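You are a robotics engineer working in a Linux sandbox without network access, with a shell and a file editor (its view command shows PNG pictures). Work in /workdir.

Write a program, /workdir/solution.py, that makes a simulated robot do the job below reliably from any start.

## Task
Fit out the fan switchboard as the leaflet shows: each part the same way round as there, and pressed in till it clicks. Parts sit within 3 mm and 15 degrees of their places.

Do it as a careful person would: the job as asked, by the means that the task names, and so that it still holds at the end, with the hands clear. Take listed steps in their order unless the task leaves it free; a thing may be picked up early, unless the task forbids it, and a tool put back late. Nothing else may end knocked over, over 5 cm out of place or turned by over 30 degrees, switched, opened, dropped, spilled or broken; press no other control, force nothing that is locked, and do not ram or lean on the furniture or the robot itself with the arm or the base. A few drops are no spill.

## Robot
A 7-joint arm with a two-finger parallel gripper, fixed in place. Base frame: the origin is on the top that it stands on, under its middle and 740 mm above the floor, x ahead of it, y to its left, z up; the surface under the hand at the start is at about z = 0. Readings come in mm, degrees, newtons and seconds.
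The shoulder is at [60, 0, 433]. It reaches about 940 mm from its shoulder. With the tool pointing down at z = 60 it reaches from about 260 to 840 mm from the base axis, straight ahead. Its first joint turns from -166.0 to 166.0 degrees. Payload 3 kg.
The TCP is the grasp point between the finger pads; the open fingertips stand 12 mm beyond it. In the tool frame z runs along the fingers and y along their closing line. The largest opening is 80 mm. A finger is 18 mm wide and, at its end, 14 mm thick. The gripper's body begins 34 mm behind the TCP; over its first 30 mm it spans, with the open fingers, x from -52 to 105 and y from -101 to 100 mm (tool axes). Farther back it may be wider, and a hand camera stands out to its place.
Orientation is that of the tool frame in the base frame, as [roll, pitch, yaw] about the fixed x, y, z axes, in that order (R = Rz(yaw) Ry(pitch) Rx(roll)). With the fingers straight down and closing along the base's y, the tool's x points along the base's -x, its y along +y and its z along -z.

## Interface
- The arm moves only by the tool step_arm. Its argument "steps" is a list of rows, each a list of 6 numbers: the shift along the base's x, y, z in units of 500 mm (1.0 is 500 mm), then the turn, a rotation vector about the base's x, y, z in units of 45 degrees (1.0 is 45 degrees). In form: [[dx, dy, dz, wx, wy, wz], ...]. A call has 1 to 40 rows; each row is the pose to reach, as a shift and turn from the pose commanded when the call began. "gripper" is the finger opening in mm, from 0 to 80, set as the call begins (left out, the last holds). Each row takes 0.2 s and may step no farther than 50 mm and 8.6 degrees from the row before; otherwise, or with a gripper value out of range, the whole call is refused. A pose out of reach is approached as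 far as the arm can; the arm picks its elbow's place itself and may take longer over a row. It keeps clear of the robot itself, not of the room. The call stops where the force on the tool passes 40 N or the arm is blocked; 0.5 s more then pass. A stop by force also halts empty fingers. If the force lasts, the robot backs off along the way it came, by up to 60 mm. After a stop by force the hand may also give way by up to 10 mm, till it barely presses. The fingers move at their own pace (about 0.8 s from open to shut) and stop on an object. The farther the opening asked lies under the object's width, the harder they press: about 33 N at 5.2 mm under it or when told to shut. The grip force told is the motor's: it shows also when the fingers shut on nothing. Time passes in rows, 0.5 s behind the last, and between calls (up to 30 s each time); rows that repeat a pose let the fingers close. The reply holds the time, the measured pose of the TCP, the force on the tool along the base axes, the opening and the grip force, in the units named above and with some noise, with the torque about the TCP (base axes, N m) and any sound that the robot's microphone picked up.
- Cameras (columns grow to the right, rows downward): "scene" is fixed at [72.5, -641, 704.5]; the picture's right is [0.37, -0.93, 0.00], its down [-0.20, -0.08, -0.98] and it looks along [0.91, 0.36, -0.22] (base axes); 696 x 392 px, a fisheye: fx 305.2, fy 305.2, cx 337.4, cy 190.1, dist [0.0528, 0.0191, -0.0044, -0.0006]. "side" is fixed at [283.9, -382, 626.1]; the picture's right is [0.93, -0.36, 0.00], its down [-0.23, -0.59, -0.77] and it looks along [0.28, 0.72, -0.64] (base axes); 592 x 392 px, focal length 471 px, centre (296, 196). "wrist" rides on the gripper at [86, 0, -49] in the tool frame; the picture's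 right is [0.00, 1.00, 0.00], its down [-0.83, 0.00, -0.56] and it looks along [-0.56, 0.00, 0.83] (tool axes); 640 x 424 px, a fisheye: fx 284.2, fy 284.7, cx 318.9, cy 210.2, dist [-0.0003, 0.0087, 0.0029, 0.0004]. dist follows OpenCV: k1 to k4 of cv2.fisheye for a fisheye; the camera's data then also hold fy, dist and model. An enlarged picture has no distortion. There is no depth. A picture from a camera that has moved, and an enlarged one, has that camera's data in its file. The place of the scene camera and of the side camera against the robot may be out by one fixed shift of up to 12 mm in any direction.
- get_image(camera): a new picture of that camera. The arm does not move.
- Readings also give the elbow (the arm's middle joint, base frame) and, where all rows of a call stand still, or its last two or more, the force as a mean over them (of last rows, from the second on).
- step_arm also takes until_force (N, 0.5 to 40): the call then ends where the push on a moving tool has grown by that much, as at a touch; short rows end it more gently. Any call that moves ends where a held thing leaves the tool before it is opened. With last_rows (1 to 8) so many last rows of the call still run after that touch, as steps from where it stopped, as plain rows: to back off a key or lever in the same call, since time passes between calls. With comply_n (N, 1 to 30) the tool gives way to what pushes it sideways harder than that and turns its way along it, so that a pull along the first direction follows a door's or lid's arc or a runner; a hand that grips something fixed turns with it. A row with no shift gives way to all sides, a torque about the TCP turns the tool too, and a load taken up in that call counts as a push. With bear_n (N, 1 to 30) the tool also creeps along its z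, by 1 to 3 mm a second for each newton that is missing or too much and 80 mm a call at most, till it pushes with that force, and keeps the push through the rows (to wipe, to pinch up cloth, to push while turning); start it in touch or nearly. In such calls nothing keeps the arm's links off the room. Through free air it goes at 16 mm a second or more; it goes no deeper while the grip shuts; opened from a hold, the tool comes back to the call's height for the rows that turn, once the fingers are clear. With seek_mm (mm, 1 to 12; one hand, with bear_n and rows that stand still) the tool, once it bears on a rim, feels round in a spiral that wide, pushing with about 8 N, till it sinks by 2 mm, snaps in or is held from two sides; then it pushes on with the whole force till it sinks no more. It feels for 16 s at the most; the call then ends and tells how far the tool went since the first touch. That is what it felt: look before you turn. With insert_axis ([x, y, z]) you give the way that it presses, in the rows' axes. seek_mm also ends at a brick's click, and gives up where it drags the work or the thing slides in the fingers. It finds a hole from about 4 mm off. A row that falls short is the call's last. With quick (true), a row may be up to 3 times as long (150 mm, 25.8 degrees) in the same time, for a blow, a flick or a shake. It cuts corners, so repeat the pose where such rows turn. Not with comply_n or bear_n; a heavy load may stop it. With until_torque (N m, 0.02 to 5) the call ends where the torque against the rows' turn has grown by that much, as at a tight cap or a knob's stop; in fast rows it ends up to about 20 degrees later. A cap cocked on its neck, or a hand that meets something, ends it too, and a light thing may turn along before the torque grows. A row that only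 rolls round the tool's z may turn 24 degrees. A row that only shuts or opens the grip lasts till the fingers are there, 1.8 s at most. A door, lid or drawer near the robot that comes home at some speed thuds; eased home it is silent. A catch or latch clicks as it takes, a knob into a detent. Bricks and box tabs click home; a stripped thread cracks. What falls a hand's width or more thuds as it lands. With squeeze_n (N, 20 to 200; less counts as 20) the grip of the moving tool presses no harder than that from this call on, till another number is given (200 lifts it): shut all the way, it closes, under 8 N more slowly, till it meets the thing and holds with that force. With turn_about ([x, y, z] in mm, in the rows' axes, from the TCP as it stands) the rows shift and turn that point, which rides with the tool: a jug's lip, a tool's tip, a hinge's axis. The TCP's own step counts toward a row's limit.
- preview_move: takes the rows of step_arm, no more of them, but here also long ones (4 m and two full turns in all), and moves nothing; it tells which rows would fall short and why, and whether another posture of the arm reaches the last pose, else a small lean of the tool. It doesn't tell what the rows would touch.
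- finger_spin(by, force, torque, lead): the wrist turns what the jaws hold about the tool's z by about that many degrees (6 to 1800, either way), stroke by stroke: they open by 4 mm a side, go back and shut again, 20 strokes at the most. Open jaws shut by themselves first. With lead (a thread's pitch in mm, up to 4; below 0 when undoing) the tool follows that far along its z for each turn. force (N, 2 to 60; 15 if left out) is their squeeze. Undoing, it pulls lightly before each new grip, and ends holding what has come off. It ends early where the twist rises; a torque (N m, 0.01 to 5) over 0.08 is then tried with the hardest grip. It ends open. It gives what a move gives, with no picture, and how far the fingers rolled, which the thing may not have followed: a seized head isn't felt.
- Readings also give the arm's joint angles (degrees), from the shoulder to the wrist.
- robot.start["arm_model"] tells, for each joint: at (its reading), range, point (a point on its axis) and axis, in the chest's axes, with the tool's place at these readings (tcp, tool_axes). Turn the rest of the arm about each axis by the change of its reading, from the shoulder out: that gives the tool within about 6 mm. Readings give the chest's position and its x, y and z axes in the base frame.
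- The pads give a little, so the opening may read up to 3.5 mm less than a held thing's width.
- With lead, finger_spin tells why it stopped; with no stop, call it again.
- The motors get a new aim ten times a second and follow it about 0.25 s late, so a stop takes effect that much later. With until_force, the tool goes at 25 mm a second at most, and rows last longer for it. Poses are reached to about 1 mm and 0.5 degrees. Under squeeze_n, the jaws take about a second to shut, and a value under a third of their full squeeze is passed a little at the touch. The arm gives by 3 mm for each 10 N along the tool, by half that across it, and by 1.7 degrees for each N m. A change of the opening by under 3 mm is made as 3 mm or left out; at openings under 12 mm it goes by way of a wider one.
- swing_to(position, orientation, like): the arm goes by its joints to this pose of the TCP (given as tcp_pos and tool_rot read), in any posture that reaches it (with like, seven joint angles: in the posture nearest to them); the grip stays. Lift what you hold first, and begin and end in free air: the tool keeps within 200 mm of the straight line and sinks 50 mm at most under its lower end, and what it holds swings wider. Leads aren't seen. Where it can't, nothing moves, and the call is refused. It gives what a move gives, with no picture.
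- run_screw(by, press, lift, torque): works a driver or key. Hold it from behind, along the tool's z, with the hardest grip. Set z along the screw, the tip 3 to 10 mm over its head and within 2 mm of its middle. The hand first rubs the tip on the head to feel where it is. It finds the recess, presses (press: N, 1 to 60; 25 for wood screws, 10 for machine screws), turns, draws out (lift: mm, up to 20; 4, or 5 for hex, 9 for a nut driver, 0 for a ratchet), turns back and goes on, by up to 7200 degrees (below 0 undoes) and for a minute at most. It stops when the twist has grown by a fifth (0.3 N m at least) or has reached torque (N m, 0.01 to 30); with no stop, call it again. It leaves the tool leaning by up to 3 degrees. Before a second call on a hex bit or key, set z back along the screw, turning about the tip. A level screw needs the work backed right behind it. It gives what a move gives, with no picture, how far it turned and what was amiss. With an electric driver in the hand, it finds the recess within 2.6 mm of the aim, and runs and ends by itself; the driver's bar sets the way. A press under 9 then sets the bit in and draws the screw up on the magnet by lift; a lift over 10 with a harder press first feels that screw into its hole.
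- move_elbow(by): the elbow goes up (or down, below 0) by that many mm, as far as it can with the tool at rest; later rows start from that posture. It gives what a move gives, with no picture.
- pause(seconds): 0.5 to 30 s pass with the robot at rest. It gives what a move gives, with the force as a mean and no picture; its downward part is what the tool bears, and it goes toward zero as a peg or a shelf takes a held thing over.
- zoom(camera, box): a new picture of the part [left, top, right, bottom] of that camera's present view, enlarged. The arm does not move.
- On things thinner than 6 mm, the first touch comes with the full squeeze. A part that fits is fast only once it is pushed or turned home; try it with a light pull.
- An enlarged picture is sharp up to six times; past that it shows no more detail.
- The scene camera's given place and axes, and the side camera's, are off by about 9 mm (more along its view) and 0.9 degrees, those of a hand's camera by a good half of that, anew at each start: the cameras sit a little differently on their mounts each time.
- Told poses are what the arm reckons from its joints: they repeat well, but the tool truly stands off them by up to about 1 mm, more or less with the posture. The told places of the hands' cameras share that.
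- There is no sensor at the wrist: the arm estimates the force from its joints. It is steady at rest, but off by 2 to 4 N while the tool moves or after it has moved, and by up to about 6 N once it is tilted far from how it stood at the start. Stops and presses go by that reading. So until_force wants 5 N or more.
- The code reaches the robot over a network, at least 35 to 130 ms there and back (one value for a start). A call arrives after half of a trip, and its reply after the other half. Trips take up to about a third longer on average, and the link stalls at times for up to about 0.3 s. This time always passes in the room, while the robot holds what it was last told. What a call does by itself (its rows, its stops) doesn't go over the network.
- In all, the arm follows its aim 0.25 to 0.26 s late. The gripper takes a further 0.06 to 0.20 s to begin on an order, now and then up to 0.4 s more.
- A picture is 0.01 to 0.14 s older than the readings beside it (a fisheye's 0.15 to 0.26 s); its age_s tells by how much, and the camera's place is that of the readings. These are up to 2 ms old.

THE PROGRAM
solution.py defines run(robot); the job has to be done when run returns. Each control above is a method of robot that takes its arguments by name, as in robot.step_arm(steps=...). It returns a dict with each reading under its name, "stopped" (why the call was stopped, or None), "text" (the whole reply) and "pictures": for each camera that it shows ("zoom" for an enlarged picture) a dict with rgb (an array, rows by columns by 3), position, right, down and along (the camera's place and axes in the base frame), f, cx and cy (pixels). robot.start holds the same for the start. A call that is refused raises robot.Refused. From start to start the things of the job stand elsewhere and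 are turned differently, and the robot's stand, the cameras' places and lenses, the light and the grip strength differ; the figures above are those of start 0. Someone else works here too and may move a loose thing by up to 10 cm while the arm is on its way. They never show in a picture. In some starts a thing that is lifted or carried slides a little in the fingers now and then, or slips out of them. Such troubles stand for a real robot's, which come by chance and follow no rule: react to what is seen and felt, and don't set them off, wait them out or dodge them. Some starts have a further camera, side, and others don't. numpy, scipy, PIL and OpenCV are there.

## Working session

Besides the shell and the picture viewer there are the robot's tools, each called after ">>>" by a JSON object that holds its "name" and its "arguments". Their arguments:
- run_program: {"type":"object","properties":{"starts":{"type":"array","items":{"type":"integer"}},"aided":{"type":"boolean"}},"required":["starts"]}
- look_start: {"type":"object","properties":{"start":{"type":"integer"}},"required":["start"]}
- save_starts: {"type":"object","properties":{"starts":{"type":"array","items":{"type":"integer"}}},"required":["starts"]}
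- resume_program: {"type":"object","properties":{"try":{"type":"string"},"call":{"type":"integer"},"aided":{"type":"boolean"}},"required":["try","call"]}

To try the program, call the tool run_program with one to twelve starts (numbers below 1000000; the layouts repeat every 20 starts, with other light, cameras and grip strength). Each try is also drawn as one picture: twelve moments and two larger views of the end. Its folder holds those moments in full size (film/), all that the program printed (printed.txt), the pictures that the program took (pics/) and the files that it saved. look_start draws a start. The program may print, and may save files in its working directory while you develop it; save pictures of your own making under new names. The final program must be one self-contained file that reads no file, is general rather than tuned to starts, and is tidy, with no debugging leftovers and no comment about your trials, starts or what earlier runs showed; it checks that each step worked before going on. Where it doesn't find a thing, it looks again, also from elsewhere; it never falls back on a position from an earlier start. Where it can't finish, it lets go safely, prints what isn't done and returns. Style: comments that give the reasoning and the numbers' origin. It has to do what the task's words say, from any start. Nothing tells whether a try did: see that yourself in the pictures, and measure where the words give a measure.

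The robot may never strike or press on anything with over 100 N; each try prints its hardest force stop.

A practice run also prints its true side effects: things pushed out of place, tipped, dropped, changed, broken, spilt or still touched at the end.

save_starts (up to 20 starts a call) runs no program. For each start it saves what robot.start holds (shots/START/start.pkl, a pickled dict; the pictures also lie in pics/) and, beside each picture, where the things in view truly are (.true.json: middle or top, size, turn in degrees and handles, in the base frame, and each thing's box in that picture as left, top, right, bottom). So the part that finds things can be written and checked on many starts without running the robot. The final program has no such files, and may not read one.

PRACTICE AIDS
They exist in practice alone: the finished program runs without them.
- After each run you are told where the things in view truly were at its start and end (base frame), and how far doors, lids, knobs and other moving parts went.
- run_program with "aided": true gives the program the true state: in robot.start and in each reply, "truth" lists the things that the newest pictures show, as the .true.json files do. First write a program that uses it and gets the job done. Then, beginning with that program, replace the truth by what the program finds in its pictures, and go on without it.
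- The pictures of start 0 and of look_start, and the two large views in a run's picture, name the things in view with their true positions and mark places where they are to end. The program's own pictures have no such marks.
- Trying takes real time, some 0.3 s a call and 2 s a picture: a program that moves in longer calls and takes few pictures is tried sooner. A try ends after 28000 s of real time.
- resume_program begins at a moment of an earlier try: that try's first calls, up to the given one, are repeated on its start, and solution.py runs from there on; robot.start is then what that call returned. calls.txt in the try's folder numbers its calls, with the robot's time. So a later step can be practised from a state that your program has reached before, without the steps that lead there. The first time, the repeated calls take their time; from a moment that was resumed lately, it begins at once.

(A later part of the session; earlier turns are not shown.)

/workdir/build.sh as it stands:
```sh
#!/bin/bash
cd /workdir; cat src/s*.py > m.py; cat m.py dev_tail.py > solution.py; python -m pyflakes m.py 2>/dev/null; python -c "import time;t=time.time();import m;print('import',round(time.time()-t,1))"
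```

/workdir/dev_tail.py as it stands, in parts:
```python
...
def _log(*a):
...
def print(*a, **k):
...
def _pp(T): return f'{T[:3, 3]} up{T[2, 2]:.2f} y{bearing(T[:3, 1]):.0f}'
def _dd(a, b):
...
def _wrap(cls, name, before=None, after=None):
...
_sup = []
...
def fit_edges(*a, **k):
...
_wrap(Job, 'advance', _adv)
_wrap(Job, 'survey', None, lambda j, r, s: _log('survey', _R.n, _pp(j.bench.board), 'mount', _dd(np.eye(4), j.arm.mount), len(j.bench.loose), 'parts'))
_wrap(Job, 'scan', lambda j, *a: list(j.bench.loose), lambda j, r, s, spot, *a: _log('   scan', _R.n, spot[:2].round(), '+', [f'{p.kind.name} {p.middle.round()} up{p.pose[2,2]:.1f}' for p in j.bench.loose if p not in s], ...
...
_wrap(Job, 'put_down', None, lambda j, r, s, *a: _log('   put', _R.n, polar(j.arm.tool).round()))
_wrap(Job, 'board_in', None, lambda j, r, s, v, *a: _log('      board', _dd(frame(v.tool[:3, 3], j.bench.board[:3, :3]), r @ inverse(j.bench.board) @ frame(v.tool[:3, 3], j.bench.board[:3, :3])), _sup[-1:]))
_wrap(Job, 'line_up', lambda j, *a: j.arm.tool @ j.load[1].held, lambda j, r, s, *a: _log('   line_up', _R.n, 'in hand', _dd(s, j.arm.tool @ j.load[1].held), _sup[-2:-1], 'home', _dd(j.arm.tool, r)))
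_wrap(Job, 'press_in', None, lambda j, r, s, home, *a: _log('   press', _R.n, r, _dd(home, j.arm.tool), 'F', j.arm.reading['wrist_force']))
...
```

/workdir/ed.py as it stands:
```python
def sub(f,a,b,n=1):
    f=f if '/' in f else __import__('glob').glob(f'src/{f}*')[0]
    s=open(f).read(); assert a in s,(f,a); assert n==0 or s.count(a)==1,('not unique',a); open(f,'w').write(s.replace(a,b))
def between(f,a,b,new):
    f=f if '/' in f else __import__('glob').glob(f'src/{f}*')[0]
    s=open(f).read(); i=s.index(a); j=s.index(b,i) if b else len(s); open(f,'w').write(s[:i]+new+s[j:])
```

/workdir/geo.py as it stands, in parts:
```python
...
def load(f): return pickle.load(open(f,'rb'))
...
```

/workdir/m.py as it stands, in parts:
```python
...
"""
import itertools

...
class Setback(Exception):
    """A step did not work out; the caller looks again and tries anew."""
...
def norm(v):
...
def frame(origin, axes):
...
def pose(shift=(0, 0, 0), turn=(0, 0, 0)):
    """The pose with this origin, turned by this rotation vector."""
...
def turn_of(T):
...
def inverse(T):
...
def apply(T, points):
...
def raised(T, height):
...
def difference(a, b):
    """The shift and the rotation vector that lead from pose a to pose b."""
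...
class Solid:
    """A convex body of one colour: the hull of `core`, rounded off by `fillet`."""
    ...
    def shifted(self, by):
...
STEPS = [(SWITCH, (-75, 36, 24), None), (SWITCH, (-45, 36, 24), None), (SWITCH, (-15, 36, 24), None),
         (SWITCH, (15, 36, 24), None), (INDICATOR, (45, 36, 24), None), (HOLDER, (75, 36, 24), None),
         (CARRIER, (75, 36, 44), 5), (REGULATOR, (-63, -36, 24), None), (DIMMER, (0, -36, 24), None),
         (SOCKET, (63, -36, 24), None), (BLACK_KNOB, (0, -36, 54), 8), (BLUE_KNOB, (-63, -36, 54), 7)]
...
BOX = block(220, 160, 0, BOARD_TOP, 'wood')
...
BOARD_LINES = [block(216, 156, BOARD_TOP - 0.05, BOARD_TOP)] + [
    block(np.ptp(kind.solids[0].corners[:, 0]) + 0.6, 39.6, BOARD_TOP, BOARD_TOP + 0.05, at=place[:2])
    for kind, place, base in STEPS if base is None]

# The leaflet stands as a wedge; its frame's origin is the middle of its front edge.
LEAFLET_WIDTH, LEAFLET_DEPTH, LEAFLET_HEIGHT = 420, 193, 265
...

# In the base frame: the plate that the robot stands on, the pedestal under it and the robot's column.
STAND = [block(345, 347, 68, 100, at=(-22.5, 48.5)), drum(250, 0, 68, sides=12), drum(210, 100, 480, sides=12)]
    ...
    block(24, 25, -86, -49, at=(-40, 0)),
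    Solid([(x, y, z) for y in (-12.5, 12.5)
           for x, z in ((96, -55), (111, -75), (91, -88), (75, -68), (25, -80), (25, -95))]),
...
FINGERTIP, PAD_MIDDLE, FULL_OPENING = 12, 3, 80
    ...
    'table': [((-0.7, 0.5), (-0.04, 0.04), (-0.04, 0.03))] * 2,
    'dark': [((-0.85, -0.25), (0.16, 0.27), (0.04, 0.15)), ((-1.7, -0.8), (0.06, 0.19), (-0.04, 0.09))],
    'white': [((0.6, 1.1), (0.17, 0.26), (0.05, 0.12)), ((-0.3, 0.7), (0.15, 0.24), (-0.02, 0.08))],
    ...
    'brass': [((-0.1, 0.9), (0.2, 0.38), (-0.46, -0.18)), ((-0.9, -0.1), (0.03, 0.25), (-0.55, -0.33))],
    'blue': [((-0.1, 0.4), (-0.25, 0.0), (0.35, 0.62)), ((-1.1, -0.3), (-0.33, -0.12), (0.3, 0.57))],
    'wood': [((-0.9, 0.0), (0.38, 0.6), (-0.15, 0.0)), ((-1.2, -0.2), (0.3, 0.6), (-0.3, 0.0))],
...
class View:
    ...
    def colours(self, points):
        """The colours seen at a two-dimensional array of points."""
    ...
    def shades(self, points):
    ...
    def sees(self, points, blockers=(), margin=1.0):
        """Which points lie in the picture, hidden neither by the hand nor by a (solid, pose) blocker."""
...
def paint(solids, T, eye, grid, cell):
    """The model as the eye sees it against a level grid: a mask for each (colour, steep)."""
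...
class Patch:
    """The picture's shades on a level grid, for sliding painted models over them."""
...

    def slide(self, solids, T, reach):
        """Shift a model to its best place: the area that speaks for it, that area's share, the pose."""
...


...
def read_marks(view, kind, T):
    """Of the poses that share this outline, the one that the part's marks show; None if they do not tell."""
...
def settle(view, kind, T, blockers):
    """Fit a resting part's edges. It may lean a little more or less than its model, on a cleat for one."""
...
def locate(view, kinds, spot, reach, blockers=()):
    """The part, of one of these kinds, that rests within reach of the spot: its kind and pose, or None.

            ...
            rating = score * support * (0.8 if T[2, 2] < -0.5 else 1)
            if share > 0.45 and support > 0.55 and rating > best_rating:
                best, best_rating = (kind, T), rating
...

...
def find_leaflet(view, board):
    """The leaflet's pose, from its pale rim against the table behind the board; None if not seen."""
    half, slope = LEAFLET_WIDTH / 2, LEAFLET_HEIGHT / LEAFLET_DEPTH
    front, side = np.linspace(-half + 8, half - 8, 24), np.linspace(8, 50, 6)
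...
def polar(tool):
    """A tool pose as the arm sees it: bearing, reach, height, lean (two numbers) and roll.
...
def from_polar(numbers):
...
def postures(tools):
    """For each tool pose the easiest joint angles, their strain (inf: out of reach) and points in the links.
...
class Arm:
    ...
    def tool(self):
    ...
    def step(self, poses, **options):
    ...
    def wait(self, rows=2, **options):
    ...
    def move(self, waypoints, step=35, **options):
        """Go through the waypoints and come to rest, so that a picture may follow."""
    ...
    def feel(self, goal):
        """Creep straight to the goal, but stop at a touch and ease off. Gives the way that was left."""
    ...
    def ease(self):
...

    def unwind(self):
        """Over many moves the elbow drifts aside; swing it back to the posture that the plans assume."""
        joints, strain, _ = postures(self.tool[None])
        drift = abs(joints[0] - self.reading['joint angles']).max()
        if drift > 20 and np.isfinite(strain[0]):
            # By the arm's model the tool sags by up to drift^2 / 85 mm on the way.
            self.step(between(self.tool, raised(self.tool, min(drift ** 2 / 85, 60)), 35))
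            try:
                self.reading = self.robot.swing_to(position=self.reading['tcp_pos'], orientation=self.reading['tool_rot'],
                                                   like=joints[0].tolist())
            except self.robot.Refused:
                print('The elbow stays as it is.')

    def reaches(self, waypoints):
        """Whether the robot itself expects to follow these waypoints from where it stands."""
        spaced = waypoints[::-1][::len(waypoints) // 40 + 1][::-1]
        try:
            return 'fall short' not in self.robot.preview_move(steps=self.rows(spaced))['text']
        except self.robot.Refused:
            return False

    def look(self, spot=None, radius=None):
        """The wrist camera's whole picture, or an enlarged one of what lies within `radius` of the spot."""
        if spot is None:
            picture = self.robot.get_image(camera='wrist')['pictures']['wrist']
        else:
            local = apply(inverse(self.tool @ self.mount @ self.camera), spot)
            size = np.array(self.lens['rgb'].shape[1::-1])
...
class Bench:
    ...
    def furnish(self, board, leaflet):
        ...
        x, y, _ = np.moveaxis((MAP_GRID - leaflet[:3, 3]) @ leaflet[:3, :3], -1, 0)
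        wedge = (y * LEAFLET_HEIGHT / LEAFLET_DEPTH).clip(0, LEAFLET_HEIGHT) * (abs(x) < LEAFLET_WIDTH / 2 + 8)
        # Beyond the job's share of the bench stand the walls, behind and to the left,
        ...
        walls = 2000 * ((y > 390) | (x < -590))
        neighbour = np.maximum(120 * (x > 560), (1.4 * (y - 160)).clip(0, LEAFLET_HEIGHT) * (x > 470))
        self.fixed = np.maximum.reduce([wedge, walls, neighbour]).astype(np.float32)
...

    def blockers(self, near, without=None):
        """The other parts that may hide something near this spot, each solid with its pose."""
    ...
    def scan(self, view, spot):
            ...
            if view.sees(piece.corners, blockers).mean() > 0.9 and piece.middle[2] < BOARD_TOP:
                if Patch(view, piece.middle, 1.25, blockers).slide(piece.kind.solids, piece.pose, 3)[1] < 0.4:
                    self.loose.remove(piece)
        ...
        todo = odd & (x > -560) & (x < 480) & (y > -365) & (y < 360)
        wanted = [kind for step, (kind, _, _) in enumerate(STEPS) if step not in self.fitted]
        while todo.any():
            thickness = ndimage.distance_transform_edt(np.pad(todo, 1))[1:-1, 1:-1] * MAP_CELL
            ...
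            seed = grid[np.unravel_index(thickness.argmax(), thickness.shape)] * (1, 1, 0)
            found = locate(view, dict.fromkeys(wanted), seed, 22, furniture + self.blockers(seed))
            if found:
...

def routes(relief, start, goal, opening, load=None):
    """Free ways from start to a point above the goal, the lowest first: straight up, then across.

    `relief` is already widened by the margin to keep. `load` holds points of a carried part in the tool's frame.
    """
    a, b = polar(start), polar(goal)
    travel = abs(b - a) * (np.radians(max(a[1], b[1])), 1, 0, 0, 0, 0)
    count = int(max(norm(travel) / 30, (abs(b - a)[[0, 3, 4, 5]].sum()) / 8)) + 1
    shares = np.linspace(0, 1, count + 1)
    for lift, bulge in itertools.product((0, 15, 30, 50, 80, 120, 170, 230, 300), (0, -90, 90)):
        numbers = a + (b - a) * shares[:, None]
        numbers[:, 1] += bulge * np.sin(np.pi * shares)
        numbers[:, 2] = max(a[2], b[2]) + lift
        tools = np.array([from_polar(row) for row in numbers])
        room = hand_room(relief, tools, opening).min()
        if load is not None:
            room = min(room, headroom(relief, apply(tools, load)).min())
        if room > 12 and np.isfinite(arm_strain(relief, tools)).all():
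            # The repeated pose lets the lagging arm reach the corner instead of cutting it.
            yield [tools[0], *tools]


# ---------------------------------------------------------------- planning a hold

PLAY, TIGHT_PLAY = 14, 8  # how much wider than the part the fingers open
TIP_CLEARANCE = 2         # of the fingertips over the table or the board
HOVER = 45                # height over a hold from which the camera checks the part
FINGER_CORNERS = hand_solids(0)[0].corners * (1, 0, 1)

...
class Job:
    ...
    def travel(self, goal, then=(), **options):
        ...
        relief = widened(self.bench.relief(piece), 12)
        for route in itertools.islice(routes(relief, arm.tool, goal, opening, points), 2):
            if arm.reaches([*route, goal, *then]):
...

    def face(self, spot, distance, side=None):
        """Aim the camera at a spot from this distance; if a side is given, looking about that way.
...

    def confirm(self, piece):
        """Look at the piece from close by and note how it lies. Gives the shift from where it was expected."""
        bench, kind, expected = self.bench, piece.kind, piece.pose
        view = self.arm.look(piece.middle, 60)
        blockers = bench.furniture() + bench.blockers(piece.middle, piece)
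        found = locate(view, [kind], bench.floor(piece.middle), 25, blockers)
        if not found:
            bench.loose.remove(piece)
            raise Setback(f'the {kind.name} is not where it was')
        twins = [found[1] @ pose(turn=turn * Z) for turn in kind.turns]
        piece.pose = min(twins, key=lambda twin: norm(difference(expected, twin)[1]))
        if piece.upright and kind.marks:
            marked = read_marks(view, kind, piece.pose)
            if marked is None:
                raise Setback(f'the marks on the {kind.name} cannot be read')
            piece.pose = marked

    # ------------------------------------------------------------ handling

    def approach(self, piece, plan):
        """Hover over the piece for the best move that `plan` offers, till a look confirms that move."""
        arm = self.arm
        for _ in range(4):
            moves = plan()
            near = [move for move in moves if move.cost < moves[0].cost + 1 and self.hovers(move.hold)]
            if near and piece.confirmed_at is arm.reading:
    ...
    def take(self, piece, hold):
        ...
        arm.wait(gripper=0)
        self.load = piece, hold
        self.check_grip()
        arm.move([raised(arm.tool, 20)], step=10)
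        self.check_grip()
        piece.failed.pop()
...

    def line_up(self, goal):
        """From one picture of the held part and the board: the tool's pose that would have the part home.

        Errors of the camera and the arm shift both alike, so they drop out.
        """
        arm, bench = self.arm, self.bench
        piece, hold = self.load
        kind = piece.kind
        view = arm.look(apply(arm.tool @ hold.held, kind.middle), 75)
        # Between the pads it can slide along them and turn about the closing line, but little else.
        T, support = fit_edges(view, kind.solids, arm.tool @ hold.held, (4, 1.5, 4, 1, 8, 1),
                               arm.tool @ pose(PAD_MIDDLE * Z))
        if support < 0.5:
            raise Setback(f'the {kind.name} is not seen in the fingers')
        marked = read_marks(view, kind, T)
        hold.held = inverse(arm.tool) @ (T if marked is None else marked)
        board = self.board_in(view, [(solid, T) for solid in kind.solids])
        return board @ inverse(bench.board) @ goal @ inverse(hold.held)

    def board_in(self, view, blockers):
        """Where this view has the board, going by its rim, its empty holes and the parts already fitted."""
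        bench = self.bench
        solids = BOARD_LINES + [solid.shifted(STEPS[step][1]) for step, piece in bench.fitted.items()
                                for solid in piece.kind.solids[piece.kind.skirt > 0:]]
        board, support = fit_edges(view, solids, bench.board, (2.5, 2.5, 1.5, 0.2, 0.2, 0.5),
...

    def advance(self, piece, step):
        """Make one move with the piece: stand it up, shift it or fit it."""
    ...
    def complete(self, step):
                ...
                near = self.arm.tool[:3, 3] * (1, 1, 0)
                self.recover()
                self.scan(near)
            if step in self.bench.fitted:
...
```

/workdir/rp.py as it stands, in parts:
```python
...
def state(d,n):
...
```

View /workdir/v/a.png

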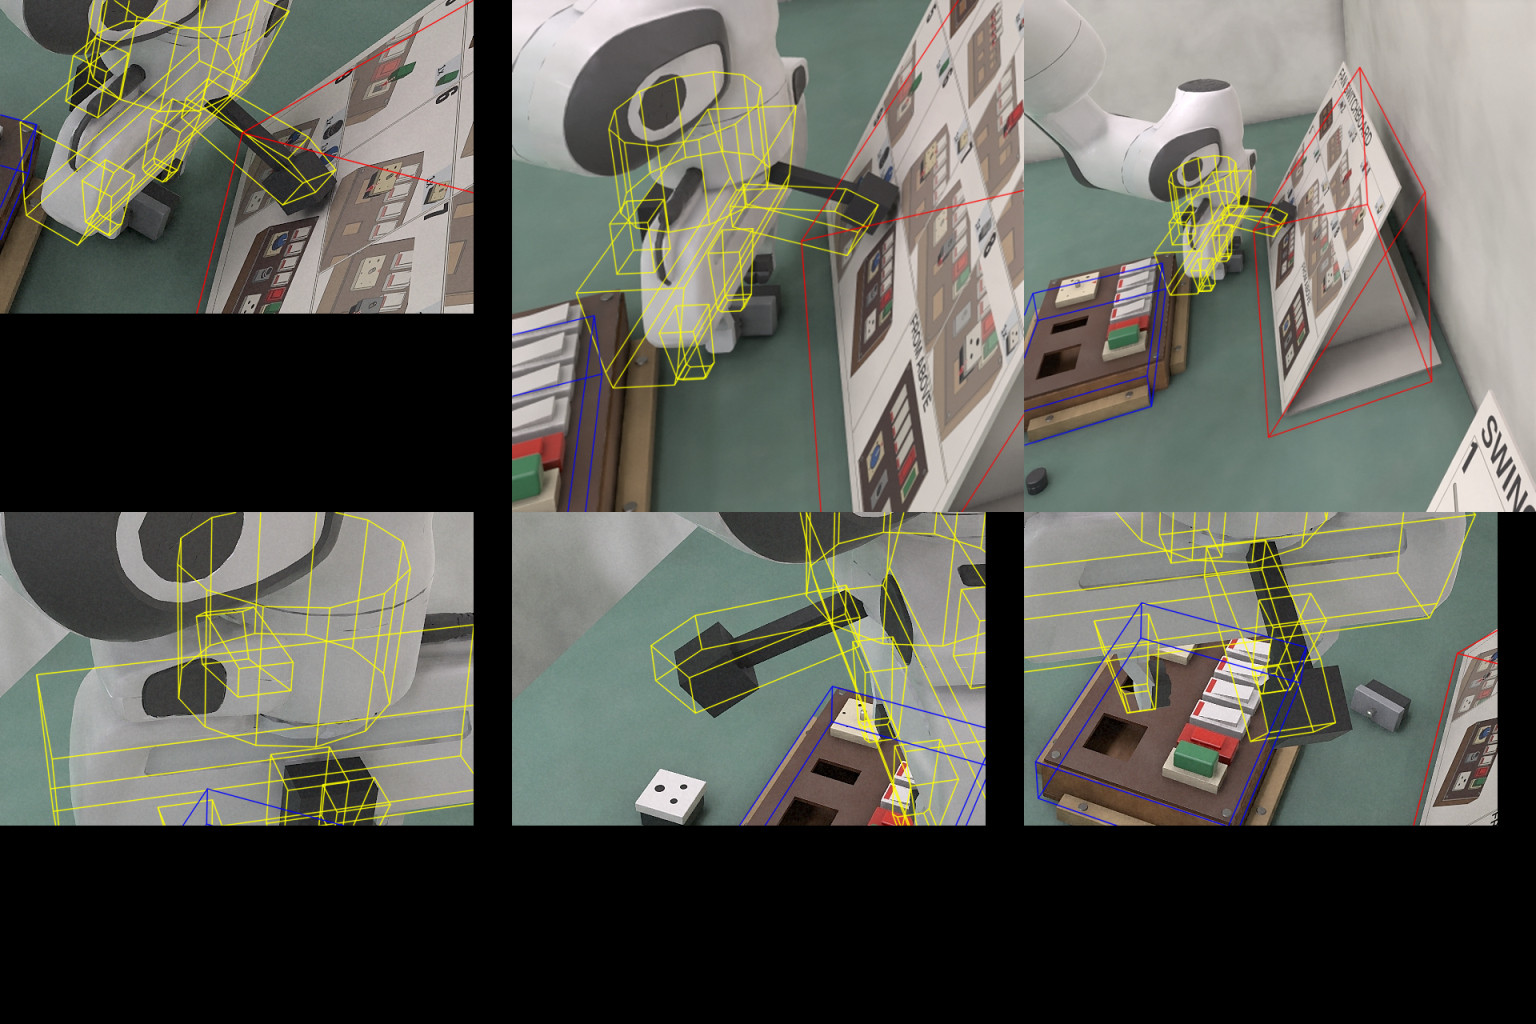

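```bash
cd /workdir; python - <<'E'
from rp import *
d='013_start0'; b,M=state(d,640); v=views(d,M,[642])[642]
print(v.shades(np.array([[[397+a,292+c,16.] for a,c in((8,0),(-8,0),(0,8),(0,-8),(5,5))]])), v.shades(np.array([[[397+a,292+c,0.] for a,c in((28,0),(-28,0),(0,28),(0,-28),(25,25))]])))
E
python - <<'E'
from ed import *
between('s2','# The leaflet stands as a wedge','# In the base frame','''# The leaflet leans back at 60 degrees on a prop; its frame's origin is the middle of its front edge.
LEAFLET_WIDTH, LEAFLET_DEPTH, LEAFLET_HEIGHT, LEAFLET_SLOPE = 420, 193, 265, np.tan(np.radians(60))
LEAFLET = Solid([(x, y, z) for x in (-LEAFLET_WIDTH / 2, LEAFLET_WIDTH / 2)
                 for y, z in ((0, 0), (LEAFLET_DEPTH, 0), (LEAFLET_HEIGHT / LEAFLET_SLOPE, LEAFLET_HEIGHT))])

''')
sub('s2','for y in (-12.5, 12.5)','for y in (-15, 15)')
sub('s3','half, slope = LEAFLET_WIDTH / 2, LEAFLET_HEIGHT / LEAFLET_DEPTH','half, slope = LEAFLET_WIDTH / 2, LEAFLET_SLOPE')
sub('s5','''        wedge = (y * LEAFLET_HEIGHT / LEAFLET_DEPTH).clip(0, LEAFLET_HEIGHT) * (abs(x) < LEAFLET_WIDTH / 2 + 8)''',
'''        # The margins cover the error of the leaflet's measured pose.
        wedge = ((y + 6) * LEAFLET_SLOPE).clip(0, LEAFLET_HEIGHT + 5) * (abs(x) < LEAFLET_WIDTH / 2 + 12)''')
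sub('s5','(1.4 * (y - 160))','(LEAFLET_SLOPE * (y - 160))')
sub('s3',"'dark': [((-0.85, -0.25),","'dark': [((-0.85, -0.05),")
sub('s3','''    def slide(self, solids, T, reach):''','''    def backdrop_shares(self, solids, T):
        """How much of the model's place shows only the backdrop, and how much of a ring round it does.

        Round the model, what blockers hide counts as backdrop and what lies outside the picture does not.
        """
        inside = np.any([*paint(solids, T, self.view.eye, self.grid, self.cell).values()], 0)
        gap = ndimage.distance_transform_edt(~inside) * self.cell
        bare = self.backdrop < 0.4
        return bare[inside].mean(), ((bare | ~self.seen) & self.view.sees(self.grid))[(gap > 2) & (gap < 8)].mean()

    def slide(self, solids, T, reach):''')
sub('s3','''            if share > 0.45 and support > 0.55 and rating > best_rating:''','''            # A part stands free; what runs on past the outline belongs to something larger.
            if share > 0.45 and support > 0.55 and rating > best_rating and area.backdrop_shares(kind.solids, T)[1] > 0.55:''')
sub('s5','''                if Patch(view, piece.middle, 1.25, blockers).slide(piece.kind.solids, piece.pose, 3)[1] < 0.4:''',
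'''                if Patch(view, piece.middle, 1.25, blockers).backdrop_shares(piece.kind.solids, piece.pose)[0] > 0.5:''')
sub('s5','''        wanted = [kind for step, (kind, _, _) in enumerate(STEPS) if step not in self.fitted]
''','')
sub('s5','dict.fromkeys(wanted)','self.wanted()')
sub('s5','''    def blockers(self, near''','''    def wanted(self):
        return dict.fromkeys(kind for step, (kind, _, _) in enumerate(STEPS) if step not in self.fitted)

    def blockers(self, near''')
between('s5','def routes(',None,'''def routes(relief, start, goal, opening, load=None):
    """The two best free ways from start to a point above the goal: straight up, then across.

    `relief` is already widened by the margin to keep. `load` holds points of a carried part in the
    tool's frame. Low ways are best, since a part that slips then does not fall far.
    """
    a, b = polar(start), polar(goal)
    travel = abs(b - a) * (np.radians(max(a[1], b[1])), 1, 1, 0, 0, 0)
    count = int(max(norm(travel) / 30, (abs(b - a)[[0, 3, 4, 5]].sum()) / 8)) + 1
    shares = np.linspace(0, 1, count + 1)
    found = []
    for lift, bulge in itertools.product((0, 15, 30, 50, 80, 120, 170, 230, 300), (0, 90, -90)):
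        cost = lift / 60 + abs(bulge) / 200
        if len(found) > 1 and cost > found[1][0]:
            continue
        numbers = a + (b - a) * shares[:, None]
        numbers[:, 1] += bulge * np.sin(np.pi * shares)
        numbers[:, 2] = np.maximum(numbers[:, 2], min(a[2], b[2]) + lift)
        tools = np.array([from_polar(row) for row in numbers])
        room = hand_room(relief, tools, opening).min()
        if load is not None:
            room = min(room, headroom(relief, apply(tools, load)).min())
        if room > 12:
            cost += arm_strain(relief, tools).max()
            if np.isfinite(cost):
                found = sorted([*found, (cost, tools)], key=lambda entry: entry[0])
    return [tools for _, tools in found[:2]]
''')
between('s4','    def unwind(','    def reaches(','''    def unwind(self):
        """As the wrist rolls, the elbow drifts aside; swing it back to the posture that the plans assume."""
        drift = abs(postures(self.tool[None])[0][0] - self.reading['joint angles']).max()
        if not drift > 20:
            return
        # By the arm's model the tool sags by up to drift^2 / 85 mm on the way.
        above = raised(self.tool, min(drift ** 2 / 85, 60))
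        joints, strain, _ = postures(above[None])
        if strain[0] < 1.5:
            self.step(between(self.tool, above, 35))
            with contextlib.suppress(self.robot.Refused):
                self.reading = self.robot.swing_to(
                    position=self.reading['tcp_pos'], orientation=self.reading['tool_rot'], like=joints[0].tolist())

    def follow(self, route, goal, then, **options):
        """Follow a route and sink to the goal, leg by leg, as long as the robot expects to get there and on through `then`."""
        legs = np.array_split(route, 1 + int(abs(polar(route[-1]) - polar(route[0]))[[0, 3, 4, 5]].sum() / 150))
        for leg in legs:
            if not self.reaches([*leg, goal, *then] if leg is legs[-1] else leg):
                return False
            # The repeated pose lets the lagging arm reach the corner instead of cutting it.
            self.move([leg[0], *leg], **options)
            self.unwind()
        self.move([goal])
        return True

''')
sub('s1','import itertools','import contextlib\nimport itertools')
between('s7','        for route in itertools.islice(','    def face(','''        for attempt in range(2):
            ways = routes(relief, arm.tool, goal, opening, points)
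            if len(ways) > attempt and arm.follow(ways[attempt], goal, then, **options):
                return True
        return False

''')
between('s7','    def confirm(','    # ------------------------------------------------------------ handling','''    def confirm(self, piece):
        """Look at the piece from close by and note what it is and how it lies."""
        bench, expected = self.bench, piece.pose
        view = self.arm.look(piece.middle, 60)
        blockers = bench.furniture() + bench.blockers(piece.middle, piece)
        floor = bench.floor(piece.middle)
        T, support = settle(view, piece.kind, expected, blockers)
        # Its edges alone must do where it sticks in its seat, or where glare washes out its colours.
        found = None if floor[2] and support > 0.75 else locate(view, bench.wanted(), floor, 25, blockers)
        if not found and support < 0.75:
            bench.loose.remove(piece)
            raise Setback(f'the {piece.kind.name} is not where it was')
        kind, T = found or (piece.kind, T)
        if kind is not piece.kind:
            piece.kind, piece.pose = kind, T
            raise Setback(f'the part in view is a {kind.name}')
        piece.pose = min((T @ pose(turn=turn * Z) for turn in kind.turns), key=lambda twin: norm(difference(expected, twin)[1]))
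        if piece.upright:
            marked = read_marks(view, kind, piece.pose)
            if marked is None:
                piece.failed.append(raised(view.tool, -HOVER))
                raise Setback(f'the marks on the {kind.name} cannot be read')
            piece.pose = marked

''')
sub('s7','''        self.load = piece, hold
        self.check_grip()
        arm.move([raised(arm.tool, 20)], step=10)
''','''        # The fingers centre the part between them; along the pads it sits as the hand happened to stop.
        miss = inverse(arm.tool) @ hold.tool
        hold.held = pose(miss[:3, 3] * (1, 0, 1), turn_of(miss) * Y) @ hold.held
        self.load = piece, hold
        if not self.gripping():
            self.release(PLAY)
            raise Setback(f'the fingers did not close on the {piece.kind.name} as planned')
        arm.move([raised(arm.tool, 20)], step=10)
''')
between('s7','    def line_up(','    def board_in(','''    def line_up(self, goal):
        """From one picture of the held part and the board: the tool's pose that would have the part home.

        Errors of the camera and the arm shift both alike, so they drop out.
        """
        arm, bench = self.arm, self.bench
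        piece, hold = self.load
        kind = piece.kind
        view = arm.look(apply(arm.tool @ hold.held, kind.middle), 75)
        # Between the pads it can slide along them and turn about the closing line, but little else.
        # One picture tells depth poorly, so the hold as taken counts unless the edges speak against it.
        fits = [fit_edges(view, kind.solids, arm.tool @ hold.held, spread, arm.tool @ pose(PAD_MIDDLE * Z))
                for spread in ((1, 1, 2.5, 0.7, 2, 0.7), (4, 1, 8, 1, 15, 1))]
        T, support = fits[0] if fits[0][1] > fits[1][1] - 0.08 else fits[1]
        if support < 0.55:
            raise Setback(f'the {kind.name} is not seen in the fingers')
        marked = read_marks(view, kind, T)
        hold.held = inverse(arm.tool) @ (T if marked is None else marked)
        home = self.seat_in(view, goal, [(solid, T) for solid in kind.solids]) @ inverse(hold.held)
        if norm(difference(arm.tool, home)[1]) > 15:
            raise Setback(f'the {kind.name} has turned in the fingers')
        return home

''')
between('s7','    def board_in(','    def advance(','''    def seat_in(self, view, seat, blockers):
        """Where this view has the seat, going by the board's rim, its empty holes and the parts already fitted."""
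        bench = self.bench
        solids = BOARD_LINES + [solid.shifted(STEPS[step][1]) for step, piece in bench.fitted.items()
                                for solid in piece.kind.solids[piece.kind.skirt > 0:]]
        # The board has a millimetre or two of play between its cleats.
        board, support = fit_edges(view, solids, bench.board, (3, 3, 1.5, 0.2, 0.2, 1),
                                   frame(seat[:3, 3], bench.board[:3, :3]), blockers)
        return board @ inverse(bench.board) @ seat if support > 0.5 else seat

    def press_in(self, home):
        """Push the part down till it clicks; a small spiral finds the hole if it lands on the rim."""
        arm = self.arm
        arm.feel(home)
        for options in ({'seek_mm': 3}, {}):
            arm.wait(10, bear_n=PUSH, **options)
            clicked = 'snap' in arm.reading['text']
            arm.ease()
            if clicked or arm.tool[2, 3] - home[2, 3] > self.load[0].kind.depth - 2.5:
                break
        return clicked

    def fit(self, goals, step):
        arm, bench = self.arm, self.bench
        piece, hold = self.load
        kind = piece.kind
        for _ in range(3):
            # 25 over its seat's rim the part clears everything that is already fitted.
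            goal = self.carry(goals, kind.depth + 25)
            home = self.line_up(goal)
            arm.move([raised(home, kind.depth + 5)], step=10)
            clicked = self.press_in(home)
            if clicked or arm.tool[2, 3] - home[2, 3] < 1:
                break
            arm.move([raised(home, kind.depth + 25)], step=10)
        else:
            raise Setback(f'the {kind.name} does not go in')
        piece.pose = goal
        self.release(TIGHT_PLAY + 1)
        self.verify(piece, goal)
        bench.loose.remove(piece)
        bench.fitted[step] = piece

    def verify(self, piece, goal):
        """See that the part, now let go, sits down on its seat and the right way round."""
        bench, kind = self.bench, piece.kind
        view = self.arm.look(piece.middle, 75)
        seat = self.seat_in(view, goal, [(solid, goal) for solid in kind.solids])
        blockers = [(BOX, seat @ inverse(goal) @ bench.board)] + bench.blockers(piece.middle, piece)
        T, support = fit_edges(view, kind.solids, seat, (0.5, 0.5, 8, 1, 1, 1), seat, blockers)
        if support < 0.6:
            bench.loose.remove(piece)
            raise Setback(f'the {kind.name} is not seen in its seat')
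        marked = read_marks(view, kind, T)
        shift, turn = difference(seat, T if marked is None else marked)
        # The task allows 3 mm and 15 degrees; one that has not clicked stands about 2 mm proud.
        if norm(shift) > 1.4 or norm(turn) > 10:
            piece.pose = goal @ inverse(seat) @ (T if marked is None else marked)
            raise Setback(f'the {kind.name} does not sit right')
        return shift, turn

''')
sub('s7','''                self.recover()
                self.scan(near)''','''                self.recover()
                self.scan(near)''')
sub('./dev_tail.py',"""_wrap(Job, 'board_in', None, lambda j, r, s, v, *a: _log('      board', _dd(frame(v.tool[:3, 3], j.bench.board[:3, :3]), r @ inverse(j.bench.board) @ frame(v.tool[:3, 3], j.bench.board[:3, :3])), _sup[-1:]))""",
"""_wrap(Job, 'seat_in', None, lambda j, r, s, v, seat, *a: _log('      seat', _dd(seat, r), _sup[-1:]))""")
sub('./dev_tail.py',"_sup[-2:-1], 'home'","_sup[-3:-1], 'home'")
sub('./dev_tail.py',"len(j.bench.loose), 'parts'))","len(j.bench.loose), 'parts', 'leaflet', _pp(j.bench.leaflet @ pose((0, 96.5, 0)))))")
E
./build.sh; sed -i 's/^LEAF={.*/LEAF={0:(0,204,0),3:(48,189,-4),4:(-12,191,-2),6:(35,177+20,3),12:(105,196,0),14:(16,190,0),19:(32,207,0)}/' t_plan.py; (python t_plan.py 0 1 2 3 4 5 6 7 8 9 > plan_a.txt &  python t_plan.py 10 11 12 13 14 15 16 17 18 19 > plan_b.txt; wait); grep -h -e start -e STUCK plan_a.txt plan_b.txt
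```

```text
[[[-0.03 -0.    0.42]
  [ 0.15  0.05  0.37]
  [ 0.19  0.06  0.34]
  [-0.03 -0.    0.43]
  [ 0.11  0.06  0.38]]] [[[-0.34 -0.01 -0.02]
  [ 0.22  0.08  0.36]
  [ 0.01  0.05  0.02]
  [-0.25  0.01 -0.01]
  [-0.03 -0.02 -0.01]]]
import 0.5
start 0 moves 24 10 s
start 1 moves 27 13 s
start 2 moves 23 7 s
start 3 moves 28 15 s
start 4 moves 25 10 s
start 5 moves 26 13 s
start 6 moves 21 6 s
start 7 moves 26 14 s
start 8 moves 24 9 s
start 9 moves 26 13 s
start 10 moves 23 8 s
start 11 moves 24 9 s
start 12 moves 23 8 s
start 13 moves 26 10 s
start 14 moves 25 9 s
start 15 moves 23 8 s
start 16 moves 26 12 s
start 17 moves 26 13 s
start 18 moves 25 12 s
start 19 moves 23 9 s
```

```bash
cd /workdir; python - <<'E'
from ed import *
sub('s3',"'blue': [((-0.1, 0.4), (-0.25, 0.0), (0.35, 0.62)),","'blue': [((-0.1, 0.5), (-0.25, 0.1), (0.28, 0.62)),")
E
./build.sh
cat > sm.py <<'E'
"""summary of runs: setbacks and odd numbers"""
import sys,glob,re
for pat in sys.argv[1:]:
  for d in sorted(glob.glob(f'runs/{pat}*')):
    try: L=open(d+'/log.txt').read().split('\n')
    except FileNotFoundError: continue
    print('##',d,sum(l.startswith('==') for l in L),'moves',sum('verify' in l and 'SETBACK' not in l for l in L),'fitted',sum('PREVIEW' in l for l in L),'pv',L[-2][6:],[l[l.find('mount'):] for l in L if l.startswith('survey')])
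    for l in L:
        odd='SETBACK' in l or 'REFUSED' in l or 'Error' in l or ('PRINT' in l and 'looking again' not in l and 'calls' not in l)
        odd|='call' in l and (('stopped' in l and 'changed by as much' not in l and 'it sank' not in l) or ('heard' in l and 'snap' not in l))
        if l.strip().startswith('press') and 'True' not in l: odd=True
        m=re.search(r'first touch: \[(.*?), (.*?),',l)
        if m and (float(m[1])**2+float(m[2])**2)**.5>2.6: odd=True
        m=re.search(r'in hand \[(.*?)\] \[(.*?)\]',l)
        if m and (max(map(abs,map(float,m[1].split())))>2 or max(map(abs,map(float,m[2].split())))>4): odd=True
        if odd: print('  ',re.sub(r' +',' ',l).replace('the tool went since the first touch','went')[:210])
E
```

```text
import 0.6
```

>>> {"name": "run_program", "arguments": {"starts": [1,2,3,4]}}

```text
start 1: the program ran to its end; ended at 1372 s after 824 calls; force stops 1, the hardest at 42 N; side effects: none; picture: runs/015_start1/film.png
truly, at the start (base frame, mm): white switch module middle [294.0, 187.0, 11.0], turned 58.0 degrees; white switch module middle [458.0, 388.0, 11.0], turned -138.0 degrees; white switch module middle [726.0, 268.0, 11.0], turned -163.0 degrees; white switch module middle [569.0, 394.0, 11.0], turned -27.0 degrees; red indicator module middle [657.0, 469.0, 11.0], turned 45.0 degrees; ivory fuse holder middle [679.0, 337.0, 11.0], turned 11.0 degrees; cream fan regulator middle [651.0, 120.0, 20.0], turned -32.0 degrees; grey dimmer module middle [462.0, -64.0, 11.0], turned -34.0 degrees; white socket module middle [414.0, 315.0, 15.0], turned -37.0 degrees; green fuse carrier middle [827.0, 342.0, 8.0], turned 75.0 degrees; blue regulator knob middle [367.0, 251.0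, 8.0], turned 15.0 degrees; black dimmer knob middle [560.0, 8.0, 8.0], turned -22.0 degrees; fan switchboard middle [518.0, 189.0, 23.0], turned -135.0 degrees
truly, at the end (base frame, mm): white switch module middle [597.0, 217.0, 42.0], turned -134.0 degrees; white switch module middle [458.0, 388.0, 11.0], turned -138.0 degrees; white switch module middle [554.0, 175.0, 42.0], turned -135.0 degrees; white switch module middle [575.0, 196.0, 42.0], turned -135.0 degrees; red indicator module middle [512.0, 132.0, 41.0], turned 45.0 degrees; ivory fuse holder middle [491.0, 111.0, 39.0], turned 46.0 degrees; cream fan regulator middle [537.0, 260.0, 44.0], turned -135.0 degrees; grey dimmer module middle [493.0, 215.0, 44.0], turned 46.0 degrees; white socket module middle [448.0, 170.0, 39.0], turned -135.0 degrees; green fuse carrier middle [491.0, 111.0, 57.0], turned -135.0 degrees; blue regulator knob middle [537.0, 260.0, 63.0], turned -141.0 degrees; black dimmer knob middle [493.0, 215.0, 63.0], turned 23.0 degrees; fan switchboard middle [518.0, 190.0, 23.0], turned -135.0 degrees; leaflet middle [711.0, -41.0, 133.0], turned -135.0 degrees
Step 7: the arm was stopped: stopped in row 8: the held thing left the tool; the commanded pose is now the measured one; looking again.
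Step 9: the arm was stopped: stopped in row 8: the held thing left the tool; the commanded pose is now the measured one; looking again.
calls 824 cpu 90

start 2: the program ran to its end; ended at 1081 s after 634 calls; force stops 0; side effects: none; picture: runs/015_start2/film.png
truly, at the start (base frame, mm): white switch module middle [723.0, 190.0, 11.0], turned -72.0 degrees; white switch module middle [802.0, 325.0, 11.0], turned -152.0 degrees; white switch module middle [510.0, 350.0, 11.0], turned 82.0 degrees; white switch module middle [398.0, 321.0, 11.0], turned -132.0 degrees; red indicator module middle [361.0, 241.0, 11.0], turned 121.0 degrees; ivory fuse holder middle [629.0, 340.0, 11.0], turned -68.0 degrees; cream fan regulator middle [286.0, 120.0, 20.0], turned -92.0 degrees; grey dimmer module middle [285.0, -79.0, 11.0], turned 64.0 degrees; white socket module middle [313.0, 30.0, 15.0], turned 144.0 degrees; green fuse carrier middle [455.0, 430.0, 8.0], turned 107.0 degrees; blue regulator knob middle [212.0, 75.0, 8.0], turned 36.0 degrees; black dimmer knob middle [421.0, -25.0, 8.0], turned 16.0 degrees
truly, at the end (base frame, mm): white switch module middle [519.0, 140.0, 42.0], turned -135.0 degrees; white switch module middle [498.0, 118.0, 42.0], turned -135.0 degrees; white switch module middle [540.0, 161.0, 42.0], turned -135.0 degrees; white switch module middle [562.0, 182.0, 42.0], turned -135.0 degrees; red indicator module middle [477.0, 97.0, 41.0], turned 45.0 degrees; ivory fuse holder middle [455.0, 76.0, 39.0], turned -135.0 degrees; cream fan regulator middle [502.0, 225.0, 44.0], turned -136.0 degrees; grey dimmer module middle [458.0, 180.0, 44.0], turned 46.0 degrees; white socket module middle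 [413.0, 136.0, 39.0], turned -135.0 degrees; green fuse carrier middle [455.0, 76.0, 57.0], turned 45.0 degrees; blue regulator knob middle [502.0, 225.0, 63.0], turned -138.0 degrees; black dimmer knob middle [458.0, 180.0, 63.0], turned 32.0 degrees; fan switchboard middle [483.0, 155.0, 23.0], turned -135.0 degrees; leaflet middle [592.0, -75.0, 133.0], turned -130.0 degrees
calls 634 cpu 67

start 3: the program ran to its end; ended at 1249 s after 730 calls; force stops 0; side effects: none; picture: runs/015_start3/film.png
truly, at the start (base frame, mm): white switch module middle [363.0, 641.0, 11.0], turned 94.0 degrees; white switch module middle [50.0, 580.0, 11.0], turned -164.0 degrees; white switch module middle [375.0, 696.0, 11.0], turned -87.0 degrees; white switch module middle [238.0, 728.0, 11.0], turned 144.0 degrees; red indicator module middle [487.0, 710.0, 11.0], turned 26.0 degrees; ivory fuse holder middle [271.0, 611.0, 11.0], turned 31.0 degrees; cream fan regulator middle [410.0, 311.0, 20.0], turned -18.0 degrees; grey dimmer module middle [137.0, 391.0, 11.0], turned -24.0 degrees; white socket module middle [327.0, 269.0, 15.0], turned -120.0 degrees; green fuse carrier middle [158.0, 794.0, 8.0], turned 34.0 degrees; blue regulator knob middle [153.0, 257.0, 8.0], turned 77.0 degrees; black dimmer knob middle [176.0, 91.0, 8.0], turned -70.0 degrees; fan switchboard middle [283.0, 450.0, 23.0], turned -90.0 degrees
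truly, at the end (base frame, mm): white switch module middle [319.0, 494.0, 42.0], turned -90.0 degrees; white switch module middle [320.0, 524.0, 42.0], turned -90.0 degrees; white switch module middle [320.0, 434.0, 42.0], turned -90.0 degrees; white switch module middle [319.0, 464.0, 42.0], turned -90.0 degrees; red indicator module middle [319.0, 404.0, 41.0], turned -90.0 degrees; ivory fuse holder middle [320.0, 374.0, 39.0], turned -90.0 degrees; cream fan regulator middle [247.0, 512.0, 44.0], turned -90.0 degrees; grey dimmer module middle [247.0, 449.0, 44.0], turned -90.0 degrees; white socket module middle [247.0, 386.0, 39.0], turned -91.0 degrees; green fuse carrier middle [320.0, 374.0, 57.0], turned 90.0 degrees; blue regulator knob middle [247.0, 512.0, 63.0], turned -97.0 degrees; black dimmer knob middle [176.0, 91.0, 8.0], turned -70.0 degrees; fan switchboard middle [283.0, 449.0, 23.0], turned -90.0 degrees; leaflet middle [567.0, 397.0, 133.0], turned -94.0 degrees
Step 11: the black dimmer knob cannot be got at; looking again.
Step 11: the black dimmer knob cannot be got at; looking again.
Step 11: the black dimmer knob cannot be got at; looking again.
Step 11: the black dimmer knob cannot be got at; looking again.
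Step 11: the black dimmer knob cannot be got at; looking again.
Step 11: the black dimmer knob cannot be got at; looking again.
Step 11: the black dimmer knob cannot be got at; looking again.
Step 11: the black dimmer knob cannot be got at; looking again.
Step 11: the black dimmer knob cannot be got at; looking again.
Step 11: the black dimmer knob cannot be got at; looking again.
Step 11: the black dimmer knob cannot be got at; looking again.
Step 11: the black dimmer knob cannot be got at; looking again.
Step 11: the black dimmer knob cannot be got at; looking again.
Step 11: the black dimmer knob cannot be got at; looking again.
calls 730 cpu 74

start 4: the program ran to its end; ended at 1580 s after 816 calls; force stops 1, the hardest at 58 N; side effects: none; picture: runs/015_start4/film.png
truly, at the start (base frame, mm): white switch module middle [451.0, -72.0, 11.0], turned 46.0 degrees; white switch module middle [27.0, -199.0, 11.0], turned -127.0 degrees; white switch module middle [425.0, -367.0, 11.0], turned 168.0 degrees; white switch module middle [276.0, -91.0, 11.0], turned 99.0 degrees; red indicator module middle [381.0, -179.0, 11.0], turned -145.0 degrees; ivory fuse holder middle [295.0, -10.0, 11.0], turned -108.0 degrees; cream fan regulator middle [138.0, -665.0, 20.0], turned 69.0 degrees; grey dimmer module middle [456.0, -667.0, 11.0], turned 102.0 degrees; white socket module middle [370.0, -525.0, 15.0], turned 119.0 degrees; green fuse carrier middle [95.0, -383.0, 8.0], turned 29.0 degrees; blue regulator knob middle [252.0, -652.0, 8.0], turned -8.0 degrees; black dimmer knob middle [202.0, -553.0, 8.0], turned 68.0 degrees; fan switchboard middle [283.0, -350.0, 23.0], turned -90.0 degrees; red scrap tray middle [253.0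, -815.0, 12.0], turned -90.0 degrees
truly, at the end (base frame, mm): white switch module middle [320.0, -306.0, 42.0], turned -90.0 degrees; white switch module middle [320.0, -366.0, 42.0], turned -90.0 degrees; white switch module middle [320.0, -336.0, 42.0], turned -90.0 degrees; white switch module middle [320.0, -276.0, 42.0], turned -90.0 degrees; red indicator module middle [501.0, -9.0, 11.0], turned -151.0 degrees; ivory fuse holder middle [295.0, -10.0, 11.0], turned -108.0 degrees; cream fan regulator middle [138.0, -665.0, 20.0], turned 69.0 degrees; grey dimmer module middle [456.0, -667.0, 11.0], turned 102.0 degrees; white socket module middle [370.0, -525.0, 15.0], turned 119.0 degrees; green fuse carrier middle [95.0, -383.0, 8.0], turned 29.0 degrees; blue regulator knob middle [250.0, -290.0, 14.0], turned -81.0 degrees; black dimmer knob middle [202.0, -553.0, 8.0], turned 68.0 degrees; leaflet middle [570.0, -340.0, 133.0], turned -91.0 degrees; red scrap tray middle [253.0, -815.0, 12.0], turned -90.0 degrees
cannot be got at; looking again.
Step 9: the grey dimmer cannot be got at; looking again.
Step 9: the grey dimmer cannot be got at; looking again.
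Step 9: the grey dimmer cannot be got at; looking again.
Step 9: the grey dimmer cannot be got at; looking again.
Step 9: the grey dimmer cannot be got at; looking again.
Step 9: the grey dimmer cannot be got at; looking again.
Step 9: the grey dimmer cannot be got at; looking again.
Step 9: the grey dimmer cannot be got at; looking again.
Step 10: the white socket cannot be got at; looking again.
Step 10: the white socket cannot be got at; looking again.
Step 10: the white socket cannot be got at; looking again.
Step 10: the white socket cannot be got at; looking again.
Step 10: the white socket cannot be got at; looking again.
Step 10: the white socket cannot be got at; looking again.
Step 10: the white socket cannot be got at; looking again.
Step 10: the white socket cannot be got at; looking again.
Step 10: the white socket cannot be got at; looking again.
Step 10: the white socket cannot be got at; looking again.
Step 10: the white socket cannot be got at; looking again.
Step 10: the white socket cannot be got at; looking again.
Step 10: the white socket cannot be got at; looking again.
Step 10: the white socket cannot be got at; looking again.
Step 11: the black dimmer knob cannot be got at; looking again.
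Step 11: the black dimmer knob cannot be got at; looking again.
Step 11: the black dimmer knob cannot be got at; looking again.
Step 11: the black dimmer knob cannot be got at; looking again.
Step 11: the black dimmer knob cannot be got at; looking again.
Step 11: the black dimmer knob cannot be got at; looking again.
Step 11: the black dimmer knob cannot be got at; looking again.
Step 11: the black dimmer knob cannot be got at; looking again.
Step 11: the black dimmer knob cannot be got at; looking again.
Step 11: the black dimmer knob cannot be got at; looking again.
Step 11: the black dimmer knob cannot be got at; looking again.
Step 11: the black dimmer knob cannot be got at; looking again.
Step 11: the black dimmer knob cannot be got at; looking again.
Step 11: the black dimmer knob cannot be got at; looking again.
Step 12: the blue regulator knob cannot be got at; looking again.
Step 12: the blue regulator knob cannot be got at; looking again.
Step 12: the blue regulator knob cannot be got at; looking again.
Step 12: the blue regulator knob is not seen in its seat; looking again.
calls 816 cpu 423
```

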